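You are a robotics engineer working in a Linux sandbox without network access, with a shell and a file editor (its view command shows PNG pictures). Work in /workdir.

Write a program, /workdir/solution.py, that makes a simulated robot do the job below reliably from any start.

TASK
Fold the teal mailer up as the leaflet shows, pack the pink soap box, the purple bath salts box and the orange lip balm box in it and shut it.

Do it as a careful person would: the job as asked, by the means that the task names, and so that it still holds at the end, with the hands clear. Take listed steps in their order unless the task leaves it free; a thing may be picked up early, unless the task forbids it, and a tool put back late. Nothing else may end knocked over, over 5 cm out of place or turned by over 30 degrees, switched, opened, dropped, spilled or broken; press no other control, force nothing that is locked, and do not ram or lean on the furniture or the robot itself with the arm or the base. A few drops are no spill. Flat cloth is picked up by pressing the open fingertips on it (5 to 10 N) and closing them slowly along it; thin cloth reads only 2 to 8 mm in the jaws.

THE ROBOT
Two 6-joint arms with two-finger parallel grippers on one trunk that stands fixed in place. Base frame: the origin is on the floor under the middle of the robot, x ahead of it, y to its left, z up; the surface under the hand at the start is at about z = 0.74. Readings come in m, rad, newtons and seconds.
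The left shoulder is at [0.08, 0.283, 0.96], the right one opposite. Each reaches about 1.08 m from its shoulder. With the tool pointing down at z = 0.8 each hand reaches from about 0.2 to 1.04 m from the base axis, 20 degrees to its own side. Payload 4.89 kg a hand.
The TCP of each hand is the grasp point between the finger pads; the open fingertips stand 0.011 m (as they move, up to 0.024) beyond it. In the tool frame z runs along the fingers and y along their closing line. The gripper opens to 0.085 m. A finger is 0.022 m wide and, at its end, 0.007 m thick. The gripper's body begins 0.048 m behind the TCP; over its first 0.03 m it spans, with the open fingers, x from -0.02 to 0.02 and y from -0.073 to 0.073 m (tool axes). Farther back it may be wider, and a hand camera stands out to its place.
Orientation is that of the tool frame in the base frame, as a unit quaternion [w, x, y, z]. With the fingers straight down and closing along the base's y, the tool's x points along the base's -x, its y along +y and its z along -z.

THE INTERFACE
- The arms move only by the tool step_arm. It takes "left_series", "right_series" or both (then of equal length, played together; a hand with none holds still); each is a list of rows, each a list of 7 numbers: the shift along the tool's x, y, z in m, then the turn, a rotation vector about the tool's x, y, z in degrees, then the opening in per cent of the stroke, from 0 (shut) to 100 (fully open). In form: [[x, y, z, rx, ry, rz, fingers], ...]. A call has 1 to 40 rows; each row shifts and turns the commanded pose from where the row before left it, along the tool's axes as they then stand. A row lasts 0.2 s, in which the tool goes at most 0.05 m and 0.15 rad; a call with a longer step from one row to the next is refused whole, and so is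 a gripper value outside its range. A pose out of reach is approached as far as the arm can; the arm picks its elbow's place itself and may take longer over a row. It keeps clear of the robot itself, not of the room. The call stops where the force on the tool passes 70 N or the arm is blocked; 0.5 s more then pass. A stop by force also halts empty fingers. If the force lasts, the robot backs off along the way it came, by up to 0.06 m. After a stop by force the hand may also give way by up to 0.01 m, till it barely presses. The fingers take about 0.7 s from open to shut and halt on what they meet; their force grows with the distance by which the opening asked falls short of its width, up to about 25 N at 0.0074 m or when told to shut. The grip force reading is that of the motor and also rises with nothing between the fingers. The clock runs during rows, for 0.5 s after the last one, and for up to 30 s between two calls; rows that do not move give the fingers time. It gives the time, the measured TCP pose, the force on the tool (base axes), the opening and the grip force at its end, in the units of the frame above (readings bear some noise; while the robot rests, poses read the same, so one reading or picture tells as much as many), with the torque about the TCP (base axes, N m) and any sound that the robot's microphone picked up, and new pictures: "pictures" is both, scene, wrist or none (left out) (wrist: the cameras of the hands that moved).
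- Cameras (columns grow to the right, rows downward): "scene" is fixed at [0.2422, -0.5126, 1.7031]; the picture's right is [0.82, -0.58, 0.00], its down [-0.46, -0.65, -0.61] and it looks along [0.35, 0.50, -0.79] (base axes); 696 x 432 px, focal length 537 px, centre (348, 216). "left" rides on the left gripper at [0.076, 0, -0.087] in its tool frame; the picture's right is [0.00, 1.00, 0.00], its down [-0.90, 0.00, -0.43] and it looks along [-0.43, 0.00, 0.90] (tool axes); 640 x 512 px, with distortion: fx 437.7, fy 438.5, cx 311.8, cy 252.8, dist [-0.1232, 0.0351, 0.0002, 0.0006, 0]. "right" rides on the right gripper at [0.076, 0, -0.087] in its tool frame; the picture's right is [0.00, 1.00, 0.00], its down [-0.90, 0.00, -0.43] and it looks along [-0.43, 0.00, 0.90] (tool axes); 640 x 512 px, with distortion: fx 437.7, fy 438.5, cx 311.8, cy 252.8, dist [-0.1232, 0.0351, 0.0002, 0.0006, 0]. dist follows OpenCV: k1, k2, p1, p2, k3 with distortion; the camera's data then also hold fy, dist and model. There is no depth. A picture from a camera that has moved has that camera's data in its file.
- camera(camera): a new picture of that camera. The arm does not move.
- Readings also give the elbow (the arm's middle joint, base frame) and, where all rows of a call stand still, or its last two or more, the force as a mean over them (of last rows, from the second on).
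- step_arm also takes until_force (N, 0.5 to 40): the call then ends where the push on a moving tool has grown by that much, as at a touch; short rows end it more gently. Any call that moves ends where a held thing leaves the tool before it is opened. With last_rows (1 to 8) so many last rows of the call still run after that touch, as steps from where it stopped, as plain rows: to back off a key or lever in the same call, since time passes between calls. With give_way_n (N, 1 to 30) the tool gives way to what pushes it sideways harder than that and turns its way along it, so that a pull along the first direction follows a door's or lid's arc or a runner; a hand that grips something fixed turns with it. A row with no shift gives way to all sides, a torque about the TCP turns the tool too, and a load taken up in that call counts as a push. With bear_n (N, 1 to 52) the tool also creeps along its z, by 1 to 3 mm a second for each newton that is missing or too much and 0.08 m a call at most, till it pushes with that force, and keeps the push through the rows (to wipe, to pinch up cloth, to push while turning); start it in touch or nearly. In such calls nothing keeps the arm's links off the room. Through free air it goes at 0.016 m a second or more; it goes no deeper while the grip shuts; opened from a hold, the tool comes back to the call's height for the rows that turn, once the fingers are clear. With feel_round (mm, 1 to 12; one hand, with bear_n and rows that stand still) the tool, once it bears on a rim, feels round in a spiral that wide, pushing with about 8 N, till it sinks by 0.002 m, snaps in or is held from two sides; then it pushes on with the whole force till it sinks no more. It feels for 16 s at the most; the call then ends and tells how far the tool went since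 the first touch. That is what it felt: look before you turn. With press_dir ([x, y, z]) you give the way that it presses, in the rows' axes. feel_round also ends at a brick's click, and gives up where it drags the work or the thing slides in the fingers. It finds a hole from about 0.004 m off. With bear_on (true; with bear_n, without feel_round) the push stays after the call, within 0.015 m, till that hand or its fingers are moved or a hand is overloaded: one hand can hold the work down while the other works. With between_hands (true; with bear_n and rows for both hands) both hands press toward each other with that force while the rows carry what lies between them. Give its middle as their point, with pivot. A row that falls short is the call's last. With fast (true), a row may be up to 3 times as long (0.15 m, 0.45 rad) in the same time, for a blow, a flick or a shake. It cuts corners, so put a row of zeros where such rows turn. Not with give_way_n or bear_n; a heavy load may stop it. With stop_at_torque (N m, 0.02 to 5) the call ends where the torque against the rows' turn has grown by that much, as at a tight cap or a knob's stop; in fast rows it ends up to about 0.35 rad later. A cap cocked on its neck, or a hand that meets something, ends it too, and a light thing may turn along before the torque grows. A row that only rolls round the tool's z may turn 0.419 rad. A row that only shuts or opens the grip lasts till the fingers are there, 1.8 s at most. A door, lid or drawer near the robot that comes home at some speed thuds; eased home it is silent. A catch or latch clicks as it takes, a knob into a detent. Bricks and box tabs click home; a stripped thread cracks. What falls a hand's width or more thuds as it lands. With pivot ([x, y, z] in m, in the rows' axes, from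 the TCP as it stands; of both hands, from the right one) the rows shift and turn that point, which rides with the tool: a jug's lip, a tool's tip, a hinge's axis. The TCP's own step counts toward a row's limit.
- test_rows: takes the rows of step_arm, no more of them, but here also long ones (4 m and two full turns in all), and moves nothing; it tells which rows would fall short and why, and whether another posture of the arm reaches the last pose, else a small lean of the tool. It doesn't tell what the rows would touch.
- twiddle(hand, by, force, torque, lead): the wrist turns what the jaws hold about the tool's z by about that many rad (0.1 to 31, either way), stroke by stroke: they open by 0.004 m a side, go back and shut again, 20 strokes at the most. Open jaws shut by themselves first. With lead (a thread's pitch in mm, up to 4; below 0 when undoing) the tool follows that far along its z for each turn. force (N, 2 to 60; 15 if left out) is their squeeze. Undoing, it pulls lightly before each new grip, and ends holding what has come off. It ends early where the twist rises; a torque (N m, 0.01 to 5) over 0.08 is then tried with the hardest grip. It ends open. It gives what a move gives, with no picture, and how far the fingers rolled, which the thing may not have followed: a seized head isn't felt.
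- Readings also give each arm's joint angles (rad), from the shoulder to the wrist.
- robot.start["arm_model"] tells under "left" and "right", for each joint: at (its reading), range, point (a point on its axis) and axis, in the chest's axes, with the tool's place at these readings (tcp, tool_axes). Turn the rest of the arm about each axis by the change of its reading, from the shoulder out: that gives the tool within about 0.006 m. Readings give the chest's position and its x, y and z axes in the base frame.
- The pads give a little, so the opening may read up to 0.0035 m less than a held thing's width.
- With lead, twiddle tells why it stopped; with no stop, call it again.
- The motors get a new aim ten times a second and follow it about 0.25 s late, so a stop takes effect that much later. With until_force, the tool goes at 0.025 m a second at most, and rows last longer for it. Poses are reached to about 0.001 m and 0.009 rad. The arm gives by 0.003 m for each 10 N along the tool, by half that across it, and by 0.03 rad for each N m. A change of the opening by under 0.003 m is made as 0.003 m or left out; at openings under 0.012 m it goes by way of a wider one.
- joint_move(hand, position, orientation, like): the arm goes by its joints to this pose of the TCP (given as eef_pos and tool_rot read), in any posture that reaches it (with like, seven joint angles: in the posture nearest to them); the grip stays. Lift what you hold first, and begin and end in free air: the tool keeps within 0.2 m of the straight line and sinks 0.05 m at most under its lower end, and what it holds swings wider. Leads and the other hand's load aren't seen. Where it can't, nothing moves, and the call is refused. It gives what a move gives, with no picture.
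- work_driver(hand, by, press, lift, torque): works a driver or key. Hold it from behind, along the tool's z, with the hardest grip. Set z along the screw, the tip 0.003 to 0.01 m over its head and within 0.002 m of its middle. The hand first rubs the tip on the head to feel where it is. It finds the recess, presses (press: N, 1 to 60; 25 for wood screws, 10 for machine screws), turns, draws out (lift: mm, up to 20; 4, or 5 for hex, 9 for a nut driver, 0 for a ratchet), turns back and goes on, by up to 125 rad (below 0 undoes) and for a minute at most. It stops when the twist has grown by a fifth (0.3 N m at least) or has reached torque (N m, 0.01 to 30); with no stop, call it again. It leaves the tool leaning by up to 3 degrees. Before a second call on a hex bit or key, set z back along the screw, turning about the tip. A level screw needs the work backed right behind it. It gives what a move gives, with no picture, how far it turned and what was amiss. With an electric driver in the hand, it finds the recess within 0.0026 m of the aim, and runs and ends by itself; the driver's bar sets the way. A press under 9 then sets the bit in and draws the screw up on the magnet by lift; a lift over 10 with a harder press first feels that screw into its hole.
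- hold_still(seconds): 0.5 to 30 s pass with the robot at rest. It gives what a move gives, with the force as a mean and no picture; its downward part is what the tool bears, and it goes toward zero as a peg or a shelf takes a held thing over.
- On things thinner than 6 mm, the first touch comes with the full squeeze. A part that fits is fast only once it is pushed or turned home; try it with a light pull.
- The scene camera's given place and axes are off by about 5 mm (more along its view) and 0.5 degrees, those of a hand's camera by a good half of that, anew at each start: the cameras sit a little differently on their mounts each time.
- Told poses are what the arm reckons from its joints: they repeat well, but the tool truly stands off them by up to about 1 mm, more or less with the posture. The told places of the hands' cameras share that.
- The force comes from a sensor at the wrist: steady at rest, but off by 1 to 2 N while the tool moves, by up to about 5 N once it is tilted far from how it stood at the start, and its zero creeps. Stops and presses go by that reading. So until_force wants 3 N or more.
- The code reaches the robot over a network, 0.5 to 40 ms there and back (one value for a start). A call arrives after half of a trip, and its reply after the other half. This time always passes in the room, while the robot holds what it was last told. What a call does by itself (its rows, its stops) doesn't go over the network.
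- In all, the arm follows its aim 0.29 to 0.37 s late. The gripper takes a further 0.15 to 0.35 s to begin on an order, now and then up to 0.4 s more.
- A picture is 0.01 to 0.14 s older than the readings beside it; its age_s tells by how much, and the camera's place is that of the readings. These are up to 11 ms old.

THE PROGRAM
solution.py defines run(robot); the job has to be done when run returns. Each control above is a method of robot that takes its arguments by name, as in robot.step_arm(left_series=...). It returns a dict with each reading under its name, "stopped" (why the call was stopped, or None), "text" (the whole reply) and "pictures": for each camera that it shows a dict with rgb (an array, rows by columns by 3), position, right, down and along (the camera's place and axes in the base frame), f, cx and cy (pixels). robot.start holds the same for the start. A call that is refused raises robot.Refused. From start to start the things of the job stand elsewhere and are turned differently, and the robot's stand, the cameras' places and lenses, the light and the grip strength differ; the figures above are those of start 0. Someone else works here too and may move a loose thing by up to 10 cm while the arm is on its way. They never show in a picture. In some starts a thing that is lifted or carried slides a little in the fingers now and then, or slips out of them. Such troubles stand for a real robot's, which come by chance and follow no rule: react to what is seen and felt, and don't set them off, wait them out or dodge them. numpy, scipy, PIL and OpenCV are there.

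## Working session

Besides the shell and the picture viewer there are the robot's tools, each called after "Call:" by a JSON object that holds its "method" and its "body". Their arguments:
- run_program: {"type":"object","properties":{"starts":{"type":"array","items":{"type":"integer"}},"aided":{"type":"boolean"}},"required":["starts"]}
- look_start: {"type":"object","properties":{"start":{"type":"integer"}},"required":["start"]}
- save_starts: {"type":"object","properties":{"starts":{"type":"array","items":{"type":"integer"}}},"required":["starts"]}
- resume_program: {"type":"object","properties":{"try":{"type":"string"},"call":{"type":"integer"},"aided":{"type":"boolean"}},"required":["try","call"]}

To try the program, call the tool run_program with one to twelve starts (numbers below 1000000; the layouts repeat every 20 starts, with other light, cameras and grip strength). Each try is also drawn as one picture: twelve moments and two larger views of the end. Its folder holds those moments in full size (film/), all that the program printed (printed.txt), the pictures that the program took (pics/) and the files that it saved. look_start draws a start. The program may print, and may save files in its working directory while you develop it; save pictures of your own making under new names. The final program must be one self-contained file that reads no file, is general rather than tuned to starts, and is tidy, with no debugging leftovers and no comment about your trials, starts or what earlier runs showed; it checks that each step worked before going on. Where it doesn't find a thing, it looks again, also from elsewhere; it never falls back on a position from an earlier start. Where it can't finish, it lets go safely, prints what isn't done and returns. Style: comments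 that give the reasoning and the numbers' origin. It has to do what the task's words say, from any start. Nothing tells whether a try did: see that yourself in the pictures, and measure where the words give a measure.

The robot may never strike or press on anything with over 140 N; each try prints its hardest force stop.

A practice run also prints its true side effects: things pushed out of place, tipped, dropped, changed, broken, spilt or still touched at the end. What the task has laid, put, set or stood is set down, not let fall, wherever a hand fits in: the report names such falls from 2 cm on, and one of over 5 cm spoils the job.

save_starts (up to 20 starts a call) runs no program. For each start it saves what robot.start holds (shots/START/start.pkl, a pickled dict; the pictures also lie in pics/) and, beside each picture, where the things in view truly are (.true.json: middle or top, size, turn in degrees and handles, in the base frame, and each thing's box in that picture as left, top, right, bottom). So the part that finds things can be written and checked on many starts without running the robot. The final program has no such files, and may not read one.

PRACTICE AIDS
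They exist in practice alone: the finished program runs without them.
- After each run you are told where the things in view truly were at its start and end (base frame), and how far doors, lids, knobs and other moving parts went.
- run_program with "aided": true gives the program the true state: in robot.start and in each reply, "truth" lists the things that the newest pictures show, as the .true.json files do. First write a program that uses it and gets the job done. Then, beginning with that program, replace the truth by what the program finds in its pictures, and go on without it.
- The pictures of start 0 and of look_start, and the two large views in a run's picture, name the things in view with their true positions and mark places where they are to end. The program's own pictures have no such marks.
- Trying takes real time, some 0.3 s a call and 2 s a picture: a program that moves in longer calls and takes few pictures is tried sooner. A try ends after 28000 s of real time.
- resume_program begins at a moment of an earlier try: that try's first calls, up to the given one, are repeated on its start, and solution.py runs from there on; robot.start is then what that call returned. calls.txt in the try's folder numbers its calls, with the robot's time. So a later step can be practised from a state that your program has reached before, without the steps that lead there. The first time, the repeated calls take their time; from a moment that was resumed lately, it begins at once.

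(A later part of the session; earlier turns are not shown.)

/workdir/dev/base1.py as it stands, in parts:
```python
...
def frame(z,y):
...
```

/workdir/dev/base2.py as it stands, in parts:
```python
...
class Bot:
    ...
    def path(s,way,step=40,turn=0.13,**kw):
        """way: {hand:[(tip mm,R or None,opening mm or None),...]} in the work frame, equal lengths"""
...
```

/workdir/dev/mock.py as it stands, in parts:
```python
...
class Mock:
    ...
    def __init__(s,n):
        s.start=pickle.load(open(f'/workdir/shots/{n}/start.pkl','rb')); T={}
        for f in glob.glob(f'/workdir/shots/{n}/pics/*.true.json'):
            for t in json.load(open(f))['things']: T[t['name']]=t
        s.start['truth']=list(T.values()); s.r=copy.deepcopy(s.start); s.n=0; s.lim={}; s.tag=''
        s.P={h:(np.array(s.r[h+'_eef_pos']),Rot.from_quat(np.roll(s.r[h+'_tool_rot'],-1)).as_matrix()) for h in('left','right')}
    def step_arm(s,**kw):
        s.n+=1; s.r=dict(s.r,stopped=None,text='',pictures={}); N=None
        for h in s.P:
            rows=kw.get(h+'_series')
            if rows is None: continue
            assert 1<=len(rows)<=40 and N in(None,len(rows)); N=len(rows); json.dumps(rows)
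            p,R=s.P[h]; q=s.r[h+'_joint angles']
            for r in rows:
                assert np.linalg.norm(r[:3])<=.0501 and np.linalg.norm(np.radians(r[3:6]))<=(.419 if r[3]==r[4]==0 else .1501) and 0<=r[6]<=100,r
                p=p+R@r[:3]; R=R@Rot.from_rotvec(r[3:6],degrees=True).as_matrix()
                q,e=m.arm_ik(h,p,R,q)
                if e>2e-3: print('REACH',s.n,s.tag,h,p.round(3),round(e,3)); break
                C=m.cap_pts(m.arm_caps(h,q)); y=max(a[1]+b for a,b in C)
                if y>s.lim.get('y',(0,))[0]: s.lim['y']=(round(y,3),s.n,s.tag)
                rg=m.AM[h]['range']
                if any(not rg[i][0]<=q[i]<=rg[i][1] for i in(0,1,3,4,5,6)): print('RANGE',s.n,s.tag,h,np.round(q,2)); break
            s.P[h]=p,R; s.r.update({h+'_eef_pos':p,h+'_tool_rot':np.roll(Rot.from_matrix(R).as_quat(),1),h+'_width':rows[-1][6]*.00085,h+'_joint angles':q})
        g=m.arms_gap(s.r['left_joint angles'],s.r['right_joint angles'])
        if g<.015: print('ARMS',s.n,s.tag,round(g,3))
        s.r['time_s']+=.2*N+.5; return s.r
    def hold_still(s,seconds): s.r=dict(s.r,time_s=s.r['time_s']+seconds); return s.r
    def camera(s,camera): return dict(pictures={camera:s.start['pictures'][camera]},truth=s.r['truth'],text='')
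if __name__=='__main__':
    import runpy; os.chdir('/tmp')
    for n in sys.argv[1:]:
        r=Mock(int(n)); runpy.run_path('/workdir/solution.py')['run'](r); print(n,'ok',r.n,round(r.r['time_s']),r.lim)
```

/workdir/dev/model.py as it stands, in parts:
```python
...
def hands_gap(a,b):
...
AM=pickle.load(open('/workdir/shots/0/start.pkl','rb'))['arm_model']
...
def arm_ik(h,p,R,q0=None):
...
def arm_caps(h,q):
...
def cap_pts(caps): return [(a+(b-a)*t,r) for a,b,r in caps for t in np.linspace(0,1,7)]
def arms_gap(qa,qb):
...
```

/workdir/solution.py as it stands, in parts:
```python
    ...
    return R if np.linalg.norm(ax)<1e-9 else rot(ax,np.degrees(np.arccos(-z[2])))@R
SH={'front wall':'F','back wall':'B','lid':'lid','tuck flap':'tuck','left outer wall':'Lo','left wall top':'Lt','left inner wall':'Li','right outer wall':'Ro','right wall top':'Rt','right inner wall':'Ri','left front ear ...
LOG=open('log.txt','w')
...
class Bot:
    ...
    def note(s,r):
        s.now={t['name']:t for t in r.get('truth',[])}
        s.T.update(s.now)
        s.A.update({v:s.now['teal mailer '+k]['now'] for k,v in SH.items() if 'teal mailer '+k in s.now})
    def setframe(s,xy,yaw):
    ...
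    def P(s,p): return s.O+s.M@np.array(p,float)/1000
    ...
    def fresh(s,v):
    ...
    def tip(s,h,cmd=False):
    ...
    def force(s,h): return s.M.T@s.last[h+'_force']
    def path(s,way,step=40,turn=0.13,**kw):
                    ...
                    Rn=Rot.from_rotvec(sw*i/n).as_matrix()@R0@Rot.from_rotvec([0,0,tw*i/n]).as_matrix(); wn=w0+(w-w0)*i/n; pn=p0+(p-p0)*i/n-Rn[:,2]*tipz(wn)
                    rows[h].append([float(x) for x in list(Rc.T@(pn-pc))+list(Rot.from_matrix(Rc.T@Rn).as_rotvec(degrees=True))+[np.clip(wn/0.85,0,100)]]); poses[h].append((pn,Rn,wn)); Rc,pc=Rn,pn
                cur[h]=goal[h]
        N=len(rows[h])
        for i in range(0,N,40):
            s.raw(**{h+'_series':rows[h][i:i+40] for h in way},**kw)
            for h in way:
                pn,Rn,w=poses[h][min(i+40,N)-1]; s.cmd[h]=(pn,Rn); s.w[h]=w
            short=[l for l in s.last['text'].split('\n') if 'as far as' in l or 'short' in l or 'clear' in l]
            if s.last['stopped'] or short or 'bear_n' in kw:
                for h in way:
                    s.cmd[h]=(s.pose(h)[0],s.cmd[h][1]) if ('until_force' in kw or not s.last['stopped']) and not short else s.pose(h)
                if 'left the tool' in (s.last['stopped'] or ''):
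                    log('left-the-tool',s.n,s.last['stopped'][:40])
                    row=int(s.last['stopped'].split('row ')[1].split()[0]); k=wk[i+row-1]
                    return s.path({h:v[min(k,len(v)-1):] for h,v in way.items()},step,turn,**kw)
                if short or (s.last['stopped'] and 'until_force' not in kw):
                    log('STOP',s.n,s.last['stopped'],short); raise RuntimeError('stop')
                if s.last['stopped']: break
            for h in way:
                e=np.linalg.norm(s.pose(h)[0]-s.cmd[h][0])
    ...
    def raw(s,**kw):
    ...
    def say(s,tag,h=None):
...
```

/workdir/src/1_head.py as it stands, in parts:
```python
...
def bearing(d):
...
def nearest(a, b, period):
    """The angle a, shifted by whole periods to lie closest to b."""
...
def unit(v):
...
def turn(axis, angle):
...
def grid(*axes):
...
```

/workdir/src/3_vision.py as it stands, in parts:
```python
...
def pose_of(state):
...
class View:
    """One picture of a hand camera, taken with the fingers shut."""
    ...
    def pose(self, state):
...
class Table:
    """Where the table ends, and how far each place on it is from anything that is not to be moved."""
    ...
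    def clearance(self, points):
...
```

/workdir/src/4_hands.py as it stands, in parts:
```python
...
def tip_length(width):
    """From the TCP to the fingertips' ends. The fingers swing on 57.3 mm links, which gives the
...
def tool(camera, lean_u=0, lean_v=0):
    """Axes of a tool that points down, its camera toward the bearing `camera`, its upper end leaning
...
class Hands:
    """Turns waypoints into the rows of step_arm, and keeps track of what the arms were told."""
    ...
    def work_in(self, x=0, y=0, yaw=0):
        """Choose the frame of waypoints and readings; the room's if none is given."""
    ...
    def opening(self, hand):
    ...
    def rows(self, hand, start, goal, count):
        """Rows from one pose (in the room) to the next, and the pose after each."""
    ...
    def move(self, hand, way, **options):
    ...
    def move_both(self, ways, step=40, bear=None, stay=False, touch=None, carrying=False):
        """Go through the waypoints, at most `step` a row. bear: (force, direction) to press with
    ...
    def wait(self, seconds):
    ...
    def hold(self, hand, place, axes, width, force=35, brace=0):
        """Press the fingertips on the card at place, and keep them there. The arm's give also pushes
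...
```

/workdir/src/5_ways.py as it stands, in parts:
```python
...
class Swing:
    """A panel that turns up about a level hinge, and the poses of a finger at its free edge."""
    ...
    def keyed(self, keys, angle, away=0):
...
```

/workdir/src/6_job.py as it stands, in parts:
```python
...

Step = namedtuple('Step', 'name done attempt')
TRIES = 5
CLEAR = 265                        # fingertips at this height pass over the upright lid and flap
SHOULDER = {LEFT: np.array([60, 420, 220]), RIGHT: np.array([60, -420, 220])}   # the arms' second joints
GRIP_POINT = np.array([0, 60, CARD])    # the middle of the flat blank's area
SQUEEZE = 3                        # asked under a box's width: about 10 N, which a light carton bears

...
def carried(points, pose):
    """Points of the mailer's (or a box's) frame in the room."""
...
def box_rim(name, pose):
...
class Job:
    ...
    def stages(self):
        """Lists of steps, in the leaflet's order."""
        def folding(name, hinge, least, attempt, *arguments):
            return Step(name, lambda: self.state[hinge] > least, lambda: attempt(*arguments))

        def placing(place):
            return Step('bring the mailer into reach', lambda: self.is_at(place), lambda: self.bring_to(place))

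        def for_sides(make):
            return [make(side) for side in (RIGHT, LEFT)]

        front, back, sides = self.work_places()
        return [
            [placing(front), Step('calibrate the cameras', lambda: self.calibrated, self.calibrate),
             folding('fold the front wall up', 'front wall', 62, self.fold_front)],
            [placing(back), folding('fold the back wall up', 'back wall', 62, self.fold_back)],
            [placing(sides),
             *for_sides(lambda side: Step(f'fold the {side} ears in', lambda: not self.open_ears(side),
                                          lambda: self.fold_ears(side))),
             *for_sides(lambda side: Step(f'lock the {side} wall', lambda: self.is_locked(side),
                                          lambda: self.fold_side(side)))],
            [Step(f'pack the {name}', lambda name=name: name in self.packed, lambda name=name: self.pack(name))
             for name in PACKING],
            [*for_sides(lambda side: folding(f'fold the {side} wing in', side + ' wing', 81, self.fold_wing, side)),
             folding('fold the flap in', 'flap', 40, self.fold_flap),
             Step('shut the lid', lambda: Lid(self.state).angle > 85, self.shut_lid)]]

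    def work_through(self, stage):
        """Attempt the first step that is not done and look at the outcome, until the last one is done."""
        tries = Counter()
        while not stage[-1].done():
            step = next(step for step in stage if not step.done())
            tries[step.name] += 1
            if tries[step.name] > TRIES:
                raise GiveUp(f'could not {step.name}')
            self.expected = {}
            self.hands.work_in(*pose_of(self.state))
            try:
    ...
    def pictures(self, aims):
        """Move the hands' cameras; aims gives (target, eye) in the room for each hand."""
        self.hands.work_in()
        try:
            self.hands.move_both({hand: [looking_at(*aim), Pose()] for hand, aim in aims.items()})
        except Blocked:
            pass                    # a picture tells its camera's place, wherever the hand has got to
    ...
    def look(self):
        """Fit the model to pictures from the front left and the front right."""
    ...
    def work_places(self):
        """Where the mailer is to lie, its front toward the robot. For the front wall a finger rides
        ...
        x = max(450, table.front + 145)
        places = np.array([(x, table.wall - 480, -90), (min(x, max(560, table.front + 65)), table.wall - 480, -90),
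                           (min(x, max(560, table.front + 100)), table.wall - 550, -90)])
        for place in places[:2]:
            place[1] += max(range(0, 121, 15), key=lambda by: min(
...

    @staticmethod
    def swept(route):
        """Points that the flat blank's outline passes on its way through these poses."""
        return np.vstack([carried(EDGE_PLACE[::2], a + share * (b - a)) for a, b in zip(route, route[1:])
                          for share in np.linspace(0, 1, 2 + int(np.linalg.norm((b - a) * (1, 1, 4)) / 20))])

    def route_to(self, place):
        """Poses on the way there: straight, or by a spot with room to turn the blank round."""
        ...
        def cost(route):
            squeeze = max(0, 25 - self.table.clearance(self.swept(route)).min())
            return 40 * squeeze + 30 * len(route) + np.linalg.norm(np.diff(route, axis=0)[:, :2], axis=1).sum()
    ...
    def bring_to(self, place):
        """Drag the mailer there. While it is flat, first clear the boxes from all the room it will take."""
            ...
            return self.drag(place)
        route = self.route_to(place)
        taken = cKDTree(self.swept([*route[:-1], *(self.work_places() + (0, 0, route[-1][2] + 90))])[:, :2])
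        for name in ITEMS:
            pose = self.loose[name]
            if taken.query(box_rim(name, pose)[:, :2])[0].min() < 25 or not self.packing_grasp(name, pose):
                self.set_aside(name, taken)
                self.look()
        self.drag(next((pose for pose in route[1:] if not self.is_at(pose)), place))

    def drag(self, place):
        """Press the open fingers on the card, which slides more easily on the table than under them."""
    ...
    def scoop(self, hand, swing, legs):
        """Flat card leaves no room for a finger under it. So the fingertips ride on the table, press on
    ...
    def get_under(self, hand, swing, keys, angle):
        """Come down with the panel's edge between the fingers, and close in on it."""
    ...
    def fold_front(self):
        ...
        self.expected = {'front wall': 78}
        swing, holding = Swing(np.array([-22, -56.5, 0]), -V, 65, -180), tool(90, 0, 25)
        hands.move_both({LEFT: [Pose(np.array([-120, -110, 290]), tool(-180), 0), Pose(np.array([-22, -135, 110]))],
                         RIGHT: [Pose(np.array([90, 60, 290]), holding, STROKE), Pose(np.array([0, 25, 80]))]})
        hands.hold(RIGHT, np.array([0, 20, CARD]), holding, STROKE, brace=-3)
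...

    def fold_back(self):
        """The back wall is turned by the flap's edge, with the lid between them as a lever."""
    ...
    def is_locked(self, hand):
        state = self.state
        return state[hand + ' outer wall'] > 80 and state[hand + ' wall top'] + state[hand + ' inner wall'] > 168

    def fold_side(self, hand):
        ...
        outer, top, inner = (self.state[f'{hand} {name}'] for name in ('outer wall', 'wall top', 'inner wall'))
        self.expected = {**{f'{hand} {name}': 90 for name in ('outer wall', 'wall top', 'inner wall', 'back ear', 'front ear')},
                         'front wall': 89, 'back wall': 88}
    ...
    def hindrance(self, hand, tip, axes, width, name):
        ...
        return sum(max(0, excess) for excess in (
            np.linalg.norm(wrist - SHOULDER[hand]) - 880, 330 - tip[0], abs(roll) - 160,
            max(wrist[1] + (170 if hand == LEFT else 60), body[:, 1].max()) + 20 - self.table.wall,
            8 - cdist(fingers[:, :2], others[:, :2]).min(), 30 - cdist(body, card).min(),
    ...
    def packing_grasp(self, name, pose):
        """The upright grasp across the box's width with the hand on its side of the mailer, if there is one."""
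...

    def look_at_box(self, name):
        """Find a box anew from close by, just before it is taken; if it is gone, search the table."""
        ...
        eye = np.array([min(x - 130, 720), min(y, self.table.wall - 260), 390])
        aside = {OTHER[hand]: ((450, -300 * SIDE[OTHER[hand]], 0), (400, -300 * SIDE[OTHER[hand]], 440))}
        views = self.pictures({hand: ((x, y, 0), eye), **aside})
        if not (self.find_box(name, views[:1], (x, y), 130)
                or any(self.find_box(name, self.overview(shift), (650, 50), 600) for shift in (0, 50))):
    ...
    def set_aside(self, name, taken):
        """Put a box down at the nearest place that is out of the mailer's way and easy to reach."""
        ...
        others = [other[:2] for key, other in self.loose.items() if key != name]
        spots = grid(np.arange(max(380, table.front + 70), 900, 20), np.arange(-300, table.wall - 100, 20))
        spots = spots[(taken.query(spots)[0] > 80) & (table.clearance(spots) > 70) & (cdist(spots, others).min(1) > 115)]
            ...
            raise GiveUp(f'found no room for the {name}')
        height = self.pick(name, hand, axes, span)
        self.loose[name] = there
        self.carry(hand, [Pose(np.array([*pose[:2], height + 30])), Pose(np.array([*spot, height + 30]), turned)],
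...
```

```bash
cd /workdir && cat > dev/hook.py <<'E'
# ================= development hook (not part of the final program) =================
import pickle, base64, time, traceback, os
np.set_printoptions(precision=1, suppress=True, linewidth=200)
_LOG, _CALLS = open('log.txt', 'w'), open('moves.txt', 'w')
def log(*a):
    print(*a, file=_LOG, flush=True); print(*a, file=_CALLS, flush=True)
_print = print
SHORT = {n: {'front wall': 'F', 'back wall': 'B', 'lid': 'lid', 'flap': 'flap'}.get(n) or n[0].upper() + {'outer wall': 'o', 'wall top': 't', 'inner wall': 'i', 'back ear': 'Be', 'front ear': 'Fe', 'wing': 'w'}[n.split(' ', 1)[1]] for n in HINGES}
TNAME = {n: 'teal mailer ' + n.replace('flap', 'tuck flap').replace(' wing', ' lid wing') for n in HINGES}
class D: truth = {}; fresh = set(); n = 0; last_move = 0; shown = {}; looks = 0; stage = 0; job = None; mock = False; t = 0
def note(r):
    for t in r.get('truth', []):
        D.truth[t['name']] = t; D.fresh.add(t['name'])
def true_state():
    m = D.truth.get('teal mailer')
    if not m: return None
    yaw = m['yaw']; t = D.truth.get('teal mailer back wall')
    if t and 'axis' in t and 'teal mailer back wall' in D.fresh:
        a = nearest(bearing(t['axis']), yaw, 180)
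        if abs(a - yaw) < 1.5: yaw = (a + yaw) / 2
    return {'x': m['centre'][0] * 1000, 'y': m['centre'][1] * 1000, 'yaw': yaw, **{n: D.truth[TNAME[n]]['now'] for n in HINGES if TNAME[n] in D.truth}}
class Spy:
    def __init__(s, robot): s.r = robot; s.start = robot.start; s.Refused = robot.Refused; note(robot.start)
    def __getattr__(s, name):
        def f(**kw):
            r = getattr(s.r, name)(**kw); D.n += 1; note(r)
            if name != 'camera': D.last_move = D.n; D.t = r['time_s']
            return r
        return f
def fmt(v): return '(' + ' '.join(f'{x:.1f}' for x in v) + ')'
_call = Hands.call
def call(self, control, **kw):
    _call(self, control, **kw); r = self.reading
    import sys
    f = sys._getframe(1)
    while f.f_code.co_name in ('move', 'move_both', 'press', 'grip', 'wait'): f = f.f_back
    T = true_state(); ch = ''
    if T:
        p = (np.array([T['x'], T['y'], 0]) - self.origin) @ self.frame
        if self.origin.any(): ch = f"M({p[0]:.0f} {p[1]:.0f} {nearest(T['yaw'] - bearing(self.frame[:, 0]), 0, 360):.0f})" + (f" tilt{D.truth['teal mailer']['tilt']}" if D.truth['teal mailer'].get('tilt') else '')
        for n in HINGES:
            if n in T and abs(T[n] - D.shown.get(n, 0)) > 1.5: D.shown[n] = T[n]; ch += f' {SHORT[n]}={T[n]:.0f}'
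    hs = ' '.join(f"{h[0].upper()}{fmt(self.tip(h, True))} F{fmt(self.force(h))}" + (f" w{self.opening(h):.1f}" if .5 < self.opening(h) < 84 else '') for h in SIDE if h + '_series' in kw or np.linalg.norm(self.force(h)) > 6)
    odd = [l[:150] for l in r['text'].split('\n') if 'heard' in l or 'as far as' in l] + ([r['stopped'][:75]] if r['stopped'] else [])
    line = f"[{D.n}] {r['time_s']:.0f}s {f.f_code.co_name}: {hs} | {ch} " + ' '.join(odd)
    _print(line, file=_CALLS, flush=True)
    if odd and 'left the tool' not in odd[-1] and 'grown' not in odd[-1]: _print('   ', line[:260], file=_LOG, flush=True)
Hands.call = call
def packed_views(views): return [(v.hand, {**v.raw, 'rgb': cv2.imencode('.png', v.raw['rgb'])[1]}) for v in views]
_vinit = View.__init__
def vinit(self, hand, picture):
    self.raw = picture; self.hand = hand
    if not D.mock: _vinit(self, hand, picture)
View.__init__ = vinit
def save(kind, **kw):
    D.looks += 1
    if not D.mock: pickle.dump({**kw, 'truth': dict(D.truth), 'fresh': set(D.fresh), 'T': true_state()}, open(f'{D.looks:03d}_{kind}.pkl', 'wb'))
_pictures = Job.pictures
def pictures(self, aims):
    D.fresh = set(); return _pictures(self, aims)
Job.pictures = pictures
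_find = Job.find_mailer
def find_mailer(self, views, span, spin):
    prior, expected, t0 = dict(self.state), dict(self.expected), time.process_time()
    if D.mock:
        self.state = {**self.state, **(expected if self.table else {k: v for k, v in true_state().items() if k in ('x', 'y', 'yaw')})}; self.expected = {}; return True
    ok = _find(self, views, span, spin); T = true_state(); S = self.state
    save('mailer', views=packed_views(views), prior=prior, expected=expected, got=dict(S), span=span, spin=spin)
    txt = f"  look {D.looks} (resume {D.last_move}) {'' if ok else 'LOST '}{time.process_time() - t0:.1f}s {fmt(pose_of(S))}"
    if T:
        T['yaw'] = nearest(T['yaw'], S['yaw'], 360); txt += f" err{fmt(pose_of(S) - pose_of(T))}"
        txt += ''.join(f" {SHORT[n]}={T[n]:.0f}" + (f"({S[n] - T[n]:+.0f})" if abs(S[n] - T[n]) > 2.5 and not OVERRIDE else '') for n in HINGES if n in T and TNAME[n] in D.fresh and (abs(T[n] - prior[n]) > 2.5 or (abs(S[n] - T[n]) > 2.5 and not OVERRIDE)))
        if OVERRIDE:
            self.state = {**S, **expected, **{k: v for k, v in T.items() if k not in TNAME or TNAME[k] in D.fresh}}; self.expected = {}; ok = True
    else: txt += ''.join(f" {SHORT[n]}={S[n]:.0f}" for n in HINGES if abs(S[n] - prior[n]) > 2.5)
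    log(txt)
    if self.table: pickle.dump((D.stage, D.n, D.last_move, {k: v for k, v in vars(self).items() if k not in ('hands', 'views', 'table')}, {**vars(self.table), 'room': np.uint8(np.clip(self.table.room, 0, 255))}), open(f'{D.looks:03d}_job.pkl', 'wb'))
    return ok
Job.find_mailer = find_mailer
_find_item = find_item
def find_item(item, views, state, around, span):
    name = next(n for n in ITEMS if ITEMS[n] is item); t = D.truth.get(name)
    true = t and np.array([t['centre'][0] * 1000, t['centre'][1] * 1000, t['yaw']])
    if D.mock:
        if span == 90: return np.array([*around, 0]) if D.carried == name else None
        return D.job.loose.get(name, true)
    got = _find_item(item, views, state, around, span)
    save('item', views=packed_views(views), name=name, state=dict(state), around=around, span=span, got=got)
    if got is None: txt = 'none'
    else:
        txt = fmt(got)
        if t: true[2] = nearest(true[2], got[2], 180); txt += ' err' + fmt(got - true)
    if span != 90 or got is not None or D.carried == name: log(f'  item {D.looks} {name.split()[0]} span {span}: {txt}')
    if OVERRIDE and t and name in D.fresh: return true if np.abs(true[:2] - around).max() < span else None
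    return got
D.carried = None
_pick = Job.pick
def pick(self, name, hand, axes, span):
    log(f'  pick {name.split()[0]} {hand} span {span} cam {bearing(axes[:, 0]):.0f} lean {np.degrees(np.arcsin(axes[2, 0])):.0f} at {fmt(self.loose[name])}')
    h = _pick(self, name, hand, axes, span); D.carried = name
    if not D.mock: log(f"    held w{self.hands.opening(hand):.1f} f{self.hands.reading[hand + '_grasp_force']}")
    return h
Job.pick = pick
_stages = Job.stages
def stages(self):
    log(f'table front {self.table.front:.0f} wall {self.table.wall:.0f} places', self.work_places().tolist())
    def spy(i, step):
        def attempt():
            D.stage = i; D.carried = None; log(f'== {step.name} [{D.n}] {D.t:.0f}s'); SPY.r.tag = step.name
            if STOP_AT and STOP_AT in step.name: raise SystemExit
            step.attempt()
        return step._replace(attempt=attempt)
    return [[spy(i, s) for s in stage] for i, stage in enumerate(_stages(self))][D.stage:]
Job.stages = stages
_cal = Job.calibrate
def calibrate(self):
    if D.mock:
        global fit_edges, on_teal
        fit_edges, on_teal = (lambda s, *a: s), (lambda *a: 1)
    _cal(self); log('  mounts', fmt([self.state[k] for k in MOUNT_SPREAD]), self.calibrated)
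Job.calibrate = calibrate
_drag = Job.drag
def drag(self, place): log('  drag', fmt(pose_of(self.state)), '->', fmt(place)); _drag(self, place)
Job.drag = drag
_survey = Job.survey
def survey(self):
    D.job = self
    if not RESUME: return _survey(self)
    import zlib
    D.stage, _, D.n, job, table = pickle.loads(zlib.decompress(base64.b64decode(RESUME)))
    vars(self).update(job); self.table = Table.__new__(Table); vars(self.table).update(table); self.table.room = np.float32(self.table.room); self.look()
Job.survey = survey
_run = run
def run(robot):
    global SPY, Table, print
    D.mock = hasattr(robot, 'mock_table')
    if D.mock: Table = robot.mock_table(Table)
    def print(*a, **k):
        if k: return _print(*a, **k)
        _print('  !!', *a, file=_LOG, flush=True); _print('  !!', *a, file=_CALLS, flush=True)
    SPY = Spy(robot)
    try: _run(SPY)
    except SystemExit: pass
    except Exception: log(traceback.format_exc())
    log(f'end [{D.n}] {D.t:.0f}s')
E
cat > dev/mk <<'E'
#!/usr/bin/env python3
"""mk [final] | [override] [stop=TEXT] [resume=RUN:LOOK] [extra=FILE]"""
import sys,glob,base64,zlib,pickle
A=dict((a.split('=',1)+[True])[:2] for a in sys.argv[1:])
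s='\n\n'.join(open(f).read().rstrip('\n')+'\n' for f in sorted(glob.glob('/workdir/src/*.py')))
if 'final' not in A:
    R=''
    if 'resume' in A:
        run,k=A['resume'].split(':'); d=glob.glob(f'/workdir/runs/{run}*')[0]; b=open(f'{d}/{int(k):03d}_job.pkl','rb').read(); R=base64.b64encode(zlib.compress(b)).decode(); print('resume',d.split('/')[-1],'call',pickle.loads(b)[2])
    s+=f"\nOVERRIDE={'override' in A}\nSTOP_AT={A.get('stop','')!r}\nRESUME={R!r}\n"+open('/workdir/dev/hook.py').read()
    if 'extra' in A: s+=open(A['extra']).read()
open('/workdir/solution.py','w').write(s)
E
chmod +x dev/mk
python3 - <<'E'
p='/workdir/dev/mock.py'; s=open(p).read()
s=s.replace("    def hold_still(","""    def mock_table(s,Table):
        import cv2
        T={t['name']:t for t in s.start['truth']}; n=s.k
        e={3:.2,5:.2,15:.3,4:.35,18:.4,6:.5,9:.5,11:.5,7:.3,8:.2,12:.3,17:.2,19:.3,14:.45,16:.4}.get(n,.3)*1000; wall=650 if n in(6,11,1,12,14,16,2,10) else 590
        class Fake(Table):
            def __init__(t,*a):
                t.front,t.wall=e,wall; X,Y=np.meshgrid(t.X,t.Y,indexing='ij')
                free=(Y<wall)&(X<e+700)&~((X>e+80)&(X<e+330)&(Y<wall-900))&~((X>e+480)&(Y<-130))
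                t.room=5*cv2.distanceTransform(np.uint8(free),cv2.DIST_L2,5)
        s.wall=wall; return Fake
    def hold_still(""")
s=s.replace("s.start=pickle.load","s.k=n; s.said=set(); s.start=pickle.load")
s=s.replace("print('REACH',s.n,s.tag,h,p.round(3),round(e,3))","s.say('REACH',h,p.round(3),round(e,3))").replace("print('RANGE',s.n,s.tag,h,np.round(q,2))","s.say('RANGE',h,np.round(q,2))")
s=s.replace("        g=m.arms_gap(s.r['left_joint angles'],s.r['right_joint angles'])\n        if g<.015: print('ARMS',s.n,s.tag,round(g,3))\n",
"""        for k in range(N):
            qs=[Q[h][min(k,len(Q[h])-1)] for h in s.P]
            if k%2 and k<N-1: continue
            g=m.arms_gap(qs[0][0],qs[1][0])
            if g<.015: s.say('ARMS','',round(g,3))
            if np.linalg.norm(qs[0][1]-qs[1][1])<.25:
                H=[((p+R[:,2]*.0242)*1000,R,w) for q,p,R,w in qs]; g=min(m.hands_gap(*H),m.hands_gap(*H[::-1]))
                if g<8: s.say('HANDS','',round(g,1))
""")
s=s.replace("N=None\n","N=None; Q={h:[(s.r[h+'_joint angles'],*s.P[h],s.r[h+'_width']*1000)] for h in s.P}\n")
s=s.replace("                C=m.cap_pts(","                Q[h].append((q,p,R,r[6]*.85))\n                C=m.cap_pts(")
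s=s.replace("            s.P[h]=p,R; s.r.update(","            Q[h]=Q[h][1:] or Q[h]; s.P[h]=p,R; s.r.update(")
s=s.replace("rows[-1][6]*.00085,","rows[-1][6]*.00085+(.0027 if len(rows)==1 and round(rows[0][6]*.85) in(43,27,67,63) else 0),")
s=s.replace("    def step_arm(","    def say(s,what,*a):\n        if (what,s.tag) not in s.said: s.said.add((what,s.tag)); print(' ',what,s.n,s.tag,*a)\n    def step_arm(")
s=s.replace("r.lim)","r.wall,r.lim); [print(l,end='') for l in open('log.txt') if '-v' in sys.argv or '!!' in l and 'is folded' not in l or 'Error' in l or 'File' in l]").replace("for n in sys.argv[1:]:","for n in [a for a in sys.argv[1:] if a!='-v']:").replace("os.chdir('/tmp')","import tempfile; os.chdir(tempfile.mkdtemp())")
open(p,'w').write(s)
E
dev/mk override && time python3 dev/mock.py -v 19
```

```text
  ARMS 59 fold the back wall up  0.014
19 ok 230 540 590 {'y': (np.float64(0.585), 182, 'pack the pink soap box')}
table front 300 wall 590 places [[450, 110, -90], [450, 110, -90], [450, 40, -90]]
== bring the mailer into reach [9] 6s
  pick purple left span 46 cam 95 lean 0 at (641.0 35.0 -85.0)
  pick pink left span 46 cam -102 lean -15 at (660.0 445.0 78.0)
  drag (442.0 231.0 -87.0) -> (450.0 110.0 -90.0)
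== calibrate the cameras [43] 55s
  mounts (0.0 0.0 0.0 0.0 0.0 0.0 0.0 0.0 0.0 0.0 0.0 0.0) True
== fold the front wall up [55] 70s
== fold the back wall up [73] 113s
== bring the mailer into reach [102] 176s
  drag (450.0 110.0 -90.0) -> (450.0 40.0 -90.0)
== fold the right ears in [110] 189s
== fold the left ears in [125] 220s
== lock the right wall [140] 252s
== lock the left wall [173] 319s
== pack the purple bath salts box [202] 377s
  pick purple left span 46 cam 95 lean 0 at (820.0 40.0 -85.0)
== pack the orange lip balm box [219] 400s
  pick orange right span 30 cam 138 lean 0 at (652.0 -165.0 -42.0)
== pack the pink soap box [236] 420s
  pick pink left span 46 cam -102 lean 0 at (740.0 400.0 78.0)
== fold the right wing in [253] 441s
== fold the left wing in [265] 466s
== fold the flap in [277] 491s
== shut the lid [290] 511s
  !! The mailer is folded, packed and shut.
end [304] 540s
real	0m12.896s
user	0m12.499s
sys	0m0.169s
```

```bash
cd /workdir && python3 - <<'E'
import sys; sys.path.insert(0,'dev')
import model as m, numpy as np
R=np.array([[-1,0,0],[0,1,0],[0,0,-1.]])
for z in (.76,1.0):
  for y in (.25,.33,.40,.46):
    row=[]
    for x in (.35,.45,.6,.75,.85,.9,.94):
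        q,e=m.arm_ik('left',np.array([x,y,z]),R)
        C=m.arm_caps('left',q); ys=[max(a[1],b[1])+r for a,b,r in C]
        row.append('%4.0f%s'%((max(ys)-y)*1000,'uf123'[int(np.argmax(ys))]) if e<1e-3 else '  -- ')
    print(z,y,*row)
E
(python3 dev/mock.py 0 1 2 3 4 5 6 7 8 9 > /tmp/a.txt 2>&1 &  python3 dev/mock.py 10 11 12 13 14 15 16 17 18 > /tmp/b.txt 2>&1; wait); cat /tmp/a.txt /tmp/b.txt | sed 's/np.float64//' | cut -c1-150 | grep -v "ARMS.*back wall up  0.01"
```

```text
0.76 0.25  2151  2121  2101  2091  2081  2081  2081
0.76 0.33  1861  1911  1951  1971  1981  1981  1981
0.76 0.4  1511  1671  1791  1851  1881  1891  1891
0.76 0.46  1171  1441  1641  1741  1781  1801  1811
1.0 0.25  228f  214f  2101  2091  2081  2081   -- 
1.0 0.33  1861  1911  1951  1971  1981  1981   -- 
1.0 0.4  1511  1671  1791  1851  1881  1891   -- 
1.0 0.46  1171  1441  1641  1741  1781  1801   -- 
  ARMS 5 bring the mailer into reach  -0.006
  HANDS 5 bring the mailer into reach  -7.6
  RANGE 20 bring the mailer into reach right [ 0.3  1.2  0.  -0.   1.2  1.6  1.6]
0 ok 239 554 590 {'y': ((0.584), 26, 'bring the mailer into reach')}
1 ok 230 535 650 {'y': ((0.63), 182, 'pack the pink soap box')}
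2 ok 230 532 650 {'y': ((0.629), 14, 'bring the mailer into reach')}
  HANDS 5 bring the mailer into reach  3.4
  ARMS 5 bring the mailer into reach  0.006
3 ok 230 545 590 {'y': ((0.578), 1, '')}
  REACH 11 bring the mailer into reach left [0.9 0.1 1. ] 0.005
  RANGE 12 bring the mailer into reach left [ 0.2  1.4  0.  -0.6  0.9  1.6 -0.4]
  RANGE 29 calibrate the cameras left [ 0.1  1.8  0.  -1.6  0.2  1.6 -0.4]
  RANGE 33 fold the front wall up left [ 0.1  1.8  0.  -1.8  0.1  1.6 -0.5]
  HANDS 47 fold the front wall up  1.0
  RANGE 49 fold the back wall up left [ 0.2  2.   0.  -2.1  0.1  1.6 -0.8]
  ARMS 56 fold the back wall up  0.0
  HANDS 60 fold the back wall up  -1.2
  RANGE 82 fold the right ears in left [ 0.3  2.   0.  -1.9  0.1  1.5 -0.8]
  RANGE 93 fold the left ears in left [ 0.3  1.9  0.  -2.   0.   1.5 -0.9]
  RANGE 104 lock the right wall left [ 0.2  2.1  0.  -2.2 -0.   1.4 -1.1]
  RANGE 135 lock the left wall left [ 0.2  2.   0.  -2.1  0.   1.4 -0.9]
  RANGE 162 pack the purple bath salts box left [ 0.2  2.1  0.  -2.1  0.2  1.4 -0.3]
  RANGE 175 pack the orange lip balm box left [ 0.3  1.8  0.  -1.9 -0.   1.5 -0.2]
  RANGE 186 pack the pink soap box left [ 0.2  1.7  0.  -1.9 -0.1  1.5 -0.3]
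  RANGE 198 fold the right wing in left [ 0.3  1.7  0.  -1.9 -0.1  1.5 -0.4]
  RANGE 207 fold the left wing in left [ 0.3  1.7  0.  -1.9 -0.1  1.5 -0.6]
  RANGE 217 fold the flap in left [ 0.3  1.8  0.  -2.  -0.   1.5 -0.4]
  RANGE 228 shut the lid left [ 0.4  1.8  0.  -1.9  0.1  1.6 -0.2]
4 ok 237 648 590 {'y': ((0.552), 1, '')}
  ARMS 5 bring the mailer into reach  -0.002
  HANDS 5 bring the mailer into reach  -1.2
5 ok 230 536 590 {'y': ((0.572), 94, 'fold the left ears in')}
  REACH 23 fold the front wall up right [0.7 0.1 1.1] 0.009
6 ok 227 534 650 {'y': ((0.641), 179, 'pack the pink soap box')}
7 ok 221 518 590 {'y': ((0.572), 85, 'fold the left ears in')}
  HANDS 5 bring the mailer into reach  1.7
  ARMS 5 bring the mailer into reach  -0.009
  RANGE 11 bring the mailer into reach right [0.3 1.2 0.  0.  1.2 1.6 0.2]
8 ok 230 537 590 {'y': ((0.585), 185, 'pack the pink soap box')}
  ARMS 5 bring the mailer into reach  0.01
  HANDS 5 bring the mailer into reach  -6.7
9 ok 13 27 590 {'y': ((0.56), 1, '')}
  !! Stopped: found no room for the pink soap box. Not done: bring the mailer into reach, calibrate the cameras, fold the front wall up, bring the mai
10 ok 230 539 650 {'y': ((0.635), 185, 'pack the pink soap box')}
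  REACH 11 bring the mailer into reach left [ 0.7 -0.1  1. ] 0.005
  RANGE 12 bring the mailer into reach left [ 0.5  1.4  0.  -0.5  0.9  1.6  1.9]
  ARMS 12 bring the mailer into reach  0.007
11 ok 13 26 650 {'y': ((0.608), 1, '')}
  !! Stopped: found no room for the orange lip balm box. Not done: bring the mailer into reach, calibrate the cameras, fold the front wall up, bring t
12 ok 230 539 650 {'y': ((0.639), 185, 'pack the pink soap box')}
  HANDS 5 bring the mailer into reach  4.5
  ARMS 5 bring the mailer into reach  -0.022
13 ok 239 554 590 {'y': ((0.587), 1, '')}
  REACH 41 fold the front wall up right [0.7 0.1 1. ] 0.003
  RANGE 42 fold the front wall up right [ 0.5  1.3  0.  -0.2  0.7  1.4 -2.6]
  RANGE 56 bring the mailer into reach right [ 0.5  1.4  0.  -0.6  0.5  1.4 -2.3]
  HANDS 56 bring the mailer into reach  5.0
  ARMS 56 bring the mailer into reach  0.014
  RANGE 62 fold the back wall up right [ 0.5  1.5  0.  -0.7  0.5  1.4 -2. ]
  HANDS 79 fold the back wall up  5.0
  RANGE 94 fold the right ears in right [ 0.5  1.8  0.  -1.5  0.3  1.5 -1. ]
  RANGE 105 fold the left ears in right [ 0.4  2.   0.  -1.8  0.4  1.4 -1. ]
  RANGE 116 lock the right wall right [ 0.5  2.   0.  -1.8  0.3  1.4 -0.7]
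  RANGE 147 lock the left wall right [ 0.5  2.1  0.  -1.8  0.4  1.4 -0.3]
  RANGE 174 pack the purple bath salts box right [ 0.4  2.   0.  -1.7  0.4  1.4 -0.3]
  RANGE 187 pack the orange lip balm box right [ 0.5  1.8  0.  -1.5  0.4  1.5 -0.1]
  RANGE 198 pack the pink soap box right [ 0.5  1.7  0.  -1.5  0.3  1.5 -0.1]
  RANGE 209 fold the right wing in right [ 0.5  1.7  0.  -1.6  0.3  1.5 -0.3]
  RANGE 219 fold the left wing in right [ 0.5  1.8  0.  -1.6  0.3  1.5 -0.3]
  RANGE 228 fold the flap in right [ 0.5  1.8  0.  -1.7  0.3  1.5 -0.5]
  RANGE 239 shut the lid right [ 0.5  1.8  0.  -1.7  0.2  1.4 -0.6]
14 ok 248 638 650 {'y': ((0.638), 202, 'pack the pink soap box')}
  RANGE 11 bring the mailer into reach left [0.3 1.2 0.  0.  1.2 1.6 0.1]
15 ok 239 556 590 {'y': ((0.587), 194, 'pack the pink soap box')}
16 ok 230 538 650 {'y': ((0.638), 182, 'pack the pink soap box')}
  ARMS 5 bring the mailer into reach  -0.033
  HANDS 5 bring the mailer into reach  -12.1
17 ok 230 539 590 {'y': ((0.582), 182, 'pack the pink soap box')}
18 ok 4 8 590 {'y': ((0.534), 1, '')}
  !! Stopped: found no room for the purple bath salts box. Not done: bring the mailer into reach, calibrate the cameras, fold the front wall up, bring
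```

```bash
cd /workdir && python3 - <<'E'
p='/workdir/src/6_job.py'; s=open(p).read()
def sub(a,b,new):
    global s
    i=s.index(a); j=s.index(b,i); s=s[:i]+new+s[j:]
def rep(a,b):
    global s
    assert s.count(a)==1,(s.count(a),a); s=s.replace(a,b)
rep("Step = namedtuple('Step', 'name done attempt')\nTRIES = 5\n","Step = namedtuple('Step', 'name done attempt tries', defaults=[5])\n")
rep("lambda: self.bring_to(place))","lambda: self.bring_to(place), 10)")
rep("> TRIES:","> step.tries:")
sub("        places = np.array([(x, table.wall - 480","        for place in places[:2]","""        places = np.array([(x, 110, -90), (min(x, max(560, table.front + 65)), 110, -90),
                           (min(x, max(560, table.front + 100)), table.wall - 550, -90)])
""")
sub("    @staticmethod\n    def swept","    def route_to",'''    @staticmethod
    def swept(points, route):
        """The places that points of the mailer's frame pass on its way through these poses."""
        return np.vstack([carried(points, a + share * (b - a)) for a, b in zip(route, route[1:])
                          for share in np.linspace(0, 1, 2 + int(np.linalg.norm((b - a) * (1, 1, 4)) / 20))])[:, :2]

''')
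rep("self.swept(route)","self.swept(EDGE_PLACE[::2], route)")
sub("        route = self.route_to(place)","        self.drag(next(",'''        route = self.route_to(place)
        later = self.work_places() + (0, 0, route[-1][2] + 90)
        blank = np.vstack([EDGE_PLACE[::2], SPOT_PLACE, SCOOP_ROOM])
        taken = cKDTree(np.vstack([self.swept(blank[:-len(SCOOP_ROOM)], route), self.swept(blank, later[:2]),
                                   self.swept(blank[np.abs(blank[:, 1]) < 70], later[1:])]))
        for name in ITEMS:
            if taken.query(box_rim(name, self.loose[name])[:, :2])[0].min() < 20:
                self.set_aside(name, taken)
                self.look()
''')
rep("SQUEEZE = 3 ","SCOOP_ROOM = np.array([(-255, 0, 0), (255, 0, 0), (0, 315, 0)])     # where fingers ride on the table\nSQUEEZE = 3 ")
rep("(170 if hand == LEFT else 60)","(180 if hand == LEFT else 60)")
sub("        aside = {OTHER[hand]","        if not (self.find_box",'''        self.step_aside(OTHER[hand])
        views = self.pictures({hand: ((x, y, 0), eye)})
''')
rep("views[:1], (x, y)","views, (x, y)")
rep("    def look_at_box(",'''    def step_aside(self, hand):
        self.hands.work_in()
        self.hands.move(hand, [Pose(np.array([420, -310 * SIDE[hand], 300]), tool(180), 0)])

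    def look_at_box(''')
rep("""        hands.work_in()
        hands.move(hand, [Pose(place + 230 * Z, axes, width), Pose(place + 60 * Z),""","""        self.step_aside(OTHER[hand])
        above = place + 60 * unit((SHOULDER[hand] - place) * (1, 1, 0))     # an arm reaches less far high up
        hands.move(hand, [Pose(above + 250 * Z, axes, width), Pose(place + 120 * Z), Pose(place + 60 * Z),""")
rep("""        hands.work_in()
        hands.move_both({LEFT: [Pose(here + 280 * Z, axes, width), Pose(here + 100 * Z)],
                         RIGHT: [Pose(np.array([420, -250, 300]), tool(200), 0)]})
        hands.move(LEFT, [Pose(here + 18 * Z),""","""        self.step_aside(RIGHT)
        hands.move(LEFT, [Pose(here + (-30, 0, 280), axes, width), Pose(here + 100 * Z)])
        hands.move(LEFT, [Pose(here + 18 * Z),""")
sub("        spots = grid(np.arange(max(380","        height = self.pick(name, hand, axes, span)\n        self.loose",'''        spots = grid(np.arange(max(360, table.front + 60), 940, 20), np.arange(-300, table.wall - 60, 20))
        # A box reaches 42 mm from its middle; each millimetre of room that is missing counts tenfold.
        cost = np.linalg.norm(spots - pose[:2], axis=1) / 2 + 10 * sum(np.maximum(0, missing) for missing in (
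            80 - taken.query(spots)[0], 70 - table.clearance(spots), 110 - cdist(spots, others + [(0, 0)]).min(1)))
        options = []
        for index, spin in product(np.argsort(cost)[:150], (0, 45, -45, 90, -90)):
            if options and cost[index] > min(options)[0]:
                break
            hindrance = self.hindrance(hand, np.array([*spots[index], 8]), turn(Z, spin) @ axes, STROKE, name)
            awkward = not self.packing_grasp(name, np.array([*spots[index], pose[2] + spin]))
            options.append((cost[index] + 50 * hindrance + 150 * awkward + abs(spin) / 5, index, spin))
        _, index, spin = min(options)
        spot, there, turned = spots[index], np.array([*spots[index], pose[2] + spin]), turn(Z, spin) @ axes
''')
rep("RIGHT: [Pose(np.array([90, 60, 290]), holding, STROKE), Pose(np.array([0, 25, 80]))]})","RIGHT: [Pose(np.array([90, 20, 290]), tool(90), STROKE), Pose(np.array([0, 25, 80]), holding)]})")
rep("np.linalg.norm(wrist - SHOULDER[hand]) - 880,","np.linalg.norm(wrist - SHOULDER[hand]) - 875,")
open(p,'w').write(s)
p='/workdir/dev/mock.py'; s=open(p).read()
s=s.replace("if (what,s.tag) not in s.said:","if (what,s.tag) not in s.said and len(s.said)<4:").replace("g<.015","g<.012")
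open(p,'w').write(s)
E
cat > dev/mockall <<'E'
#!/bin/bash
cd /workdir; (python3 dev/mock.py 0 1 2 3 4 5 6 7 8 9 > /tmp/a.txt 2>&1 &  python3 dev/mock.py 10 11 12 13 14 15 16 17 18 19 > /tmp/b.txt 2>&1; wait); cat /tmp/a.txt /tmp/b.txt | python3 -c "
import sys,re
ok=[]
for l in sys.stdin:
    m=re.match(r'(\d+) ok (\d+) (\d+) (\d+) .*?\(([\d.]+)\), (\d+)',l)
    if m:
        ok.append(f'{m[1]}:{m[3]}s/{int(m[4])-float(m[5])*1000:.0f}')
        if len(ok)>1 or True: pend=globals().get('pend',[]); [print(m[1],x) for x in pend]; pend=[]
    elif '!!' in l or 'Error' in l or 'File' in l: print(' ^',l[:130].rstrip())
    else: globals().setdefault('pend',[]).append(l[:120].rstrip())
print(*ok); [print(x) for x in globals().get('pend',[])]"
E
chmod +x dev/mockall; dev/mk override; dev/mockall
```

```text
6   REACH 39 fold the front wall up right [0.7 0.1 0.9] 0.002
6   RANGE 40 fold the front wall up right [ 0.5  1.4  0.  -0.3  0.8  1.4 -2.6]
6   RANGE 41 bring the mailer into reach right [ 0.5  1.5  0.  -0.5  0.6  1.4 -2.4]
6   HANDS 42 bring the mailer into reach  -1.1
9   REACH 39 fold the front wall up right [0.7 0.1 0.9] 0.002
9   RANGE 40 fold the front wall up right [ 0.5  1.4  0.  -0.3  0.8  1.4 -2.6]
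9   RANGE 41 bring the mailer into reach right [ 0.5  1.5  0.  -0.5  0.6  1.4 -2.4]
9   HANDS 42 bring the mailer into reach  -1.1
11   REACH 50 fold the front wall up right [0.7 0.1 0.9] 0.002
11   RANGE 51 fold the front wall up right [ 0.5  1.4  0.  -0.3  0.8  1.4 -2.6]
11   RANGE 52 bring the mailer into reach right [ 0.5  1.5  0.  -0.5  0.6  1.4 -2.4]
11   HANDS 53 bring the mailer into reach  -1.1
14   REACH 64 fold the back wall up left [0.8 0.1 0.8] 0.007
14   RANGE 65 fold the back wall up left [ 0.2  1.6  0.  -0.2  1.   1.5 -1.4]
14   RANGE 75 fold the right ears in left [ 0.2  1.9  0.  -1.2  0.5  1.5 -1.3]
14   RANGE 86 fold the left ears in left [ 0.2  2.   0.  -1.6  0.3  1.5 -1.3]
0:558s/18 1:540s/27 2:536s/21 3:563s/12 4:560s/15 5:538s/18 6:744s/120 7:529s/18 8:550s/17 9:735s/30 10:542s/27 11:759s/27 12:540s/27 13:576s/3 14:674s/69 15:574s/18 16:541s/19 17:557s/18 18:540s/13 19:559s/18
```

```bash
cd /workdir && python3 - <<'E'
import sys,glob; sys.path.insert(0,'dev')
for f in sorted(glob.glob('src/*.py')): exec(open(f).read())
import model as m
def ok(h,pose,x,y):
    M=turn(Z,-90); R=M@pose.axes; p=(np.array([x,y,740])+M@pose.tip-R[:,2]*tip_length(pose.width))/1000
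    q=None
    for k in (.6,.8,.9,1): q,e=m.arm_ik(h,np.array([p[0]*k+.4*(1-k),p[1],p[2]]),R,q)
    return e<5e-4 and q[3]>.3
sw=Swing(56.5*V,V,232,-180); keys=[(4,22,14,50),(15,22,20,50),(36,20,22,50),(90,10,22,50)]
P=[sw.keyed(keys,4,8)._replace(tip=sw.keyed(keys,4,8).tip+25*Z)]+sw.arc(keys,4,50,8)
for y in (110,140,170,200):
    print(y,[max(x for x in range(470,640,10) if ok(LEFT,p,x,y)) for p in P], max(x for x in range(400,700,10) if ok(RIGHT,Pose(np.array([0,25,80]),tool(90,0,25),85),x,y)))
print(m.AM['left']['range'])
E
```

```text
110 [540, 550, 560, 570, 580, 600, 630] 650
140 [550, 560, 570, 580, 590, 610, 630] 630
170 [560, 570, 580, 590, 600, 620, 630] 600
200 [570, 580, 590, 600, 610, 630, 630] 580
[[-2.96706, 2.96706], [-1.65806, 1.95477], [0.0, 0.0], [0.03491, 2.86234], [-1.15192, 4.76475], [-2.96706, 2.96706], [-3.05433, 3.05433]]
```

```bash
cd /workdir && cat > dev/ed.py <<'E'
class Ed:
    def __init__(s,n): import glob; s.p=glob.glob(f'/workdir/src/{n}_*.py')[0] if isinstance(n,int) else n; s.s=open(s.p).read()
    def sub(s,a,b,new):
        assert s.s.count(a)==1,(s.s.count(a),a); i=s.s.index(a); j=s.s.index(b,i) if b else len(s.s); s.s=s.s[:i]+new+s.s[j:]; s.w()
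    def rep(s,a,b):
        assert s.s.count(a)==1,(s.s.count(a),a); s.s=s.s.replace(a,b); s.w()
    def w(s): open(s.p,'w').write(s.s)
E
python3 - <<'E'
exec(open('/workdir/dev/ed.py').read()); e=Ed(6)
e.sub("        places = np.array([(x, 110, -90)","        for place in places[:2]","""        places = np.array([(x, 110, -90), (x, 110, -90) if x < 510 else (max(510, table.front + 45), 160, -90),
                           (min(x, max(560, table.front + 100)), table.wall - 550, -90)])
""")
e.sub("        swing, holding = Swing(np.array([-22","    def fold_back",'''        # The holder leans back out of the wall's way; far out on the table only the left arm can.
        hand, holder = (LEFT, RIGHT) if self.state['x'] < 560 else (RIGHT, LEFT)
        side, holding = SIDE[hand], tool(90, 0, 25)
        swing = Swing(np.array([22 * side, -56.5, 0]), -V, 65, -90 + 90 * side)
        hands.move_both({hand: [Pose(np.array([120 * side, -110, 290]), tool(swing.camera), 0),
                                Pose(np.array([22 * side, -135, 110]))],
                         holder: [Pose(np.array([-90 * side, 20, 290]), tool(90), STROKE),
                                  Pose(np.array([0, 25, 80]), holding)]})
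        hands.hold(holder, np.array([0, 20, CARD]), holding, STROKE, brace=-3)
        if angle < 9:
            self.scoop(hand, swing, [(38, 12)])
        # Beyond 142 degrees the ears' feet would meet the side panels.
        keys = [(8, 30, 5, 30), (20, 30, 13, 30), (55, 30, 16, 30), (90, 30, 16, 26), (142, 42, 16, 24)]
        angle = max(8, angle - 4)
        self.get_under(hand, swing, keys, angle)
        hands.move(hand, swing.arc(keys, angle, 142, 4))
        hands.wait(4)
        back_off = swing.arc([(66, 20, 16, 40), keys[-1]], 142, 66, 8)
        hands.move(hand, back_off + [Pose(back_off[-1].tip + (0, -20, 50))])

''')
E
dev/mk override; dev/mockall
```

```text
6   ARMS 60 fold the back wall up  0.01
9   ARMS 60 fold the back wall up  0.01
11   ARMS 71 fold the back wall up  0.01
14   ARMS 60 fold the back wall up  0.01
16   ARMS 60 fold the back wall up  0.01
18   ARMS 60 fold the back wall up  0.01
0:558s/18 1:540s/27 2:536s/21 3:563s/12 4:560s/15 5:538s/18 6:575s/23 7:529s/18 8:550s/17 9:578s/10 10:542s/27 11:610s/23 12:540s/27 13:576s/3 14:594s/25 15:574s/18 16:572s/26 17:557s/18 18:557s/13 19:559s/18
```

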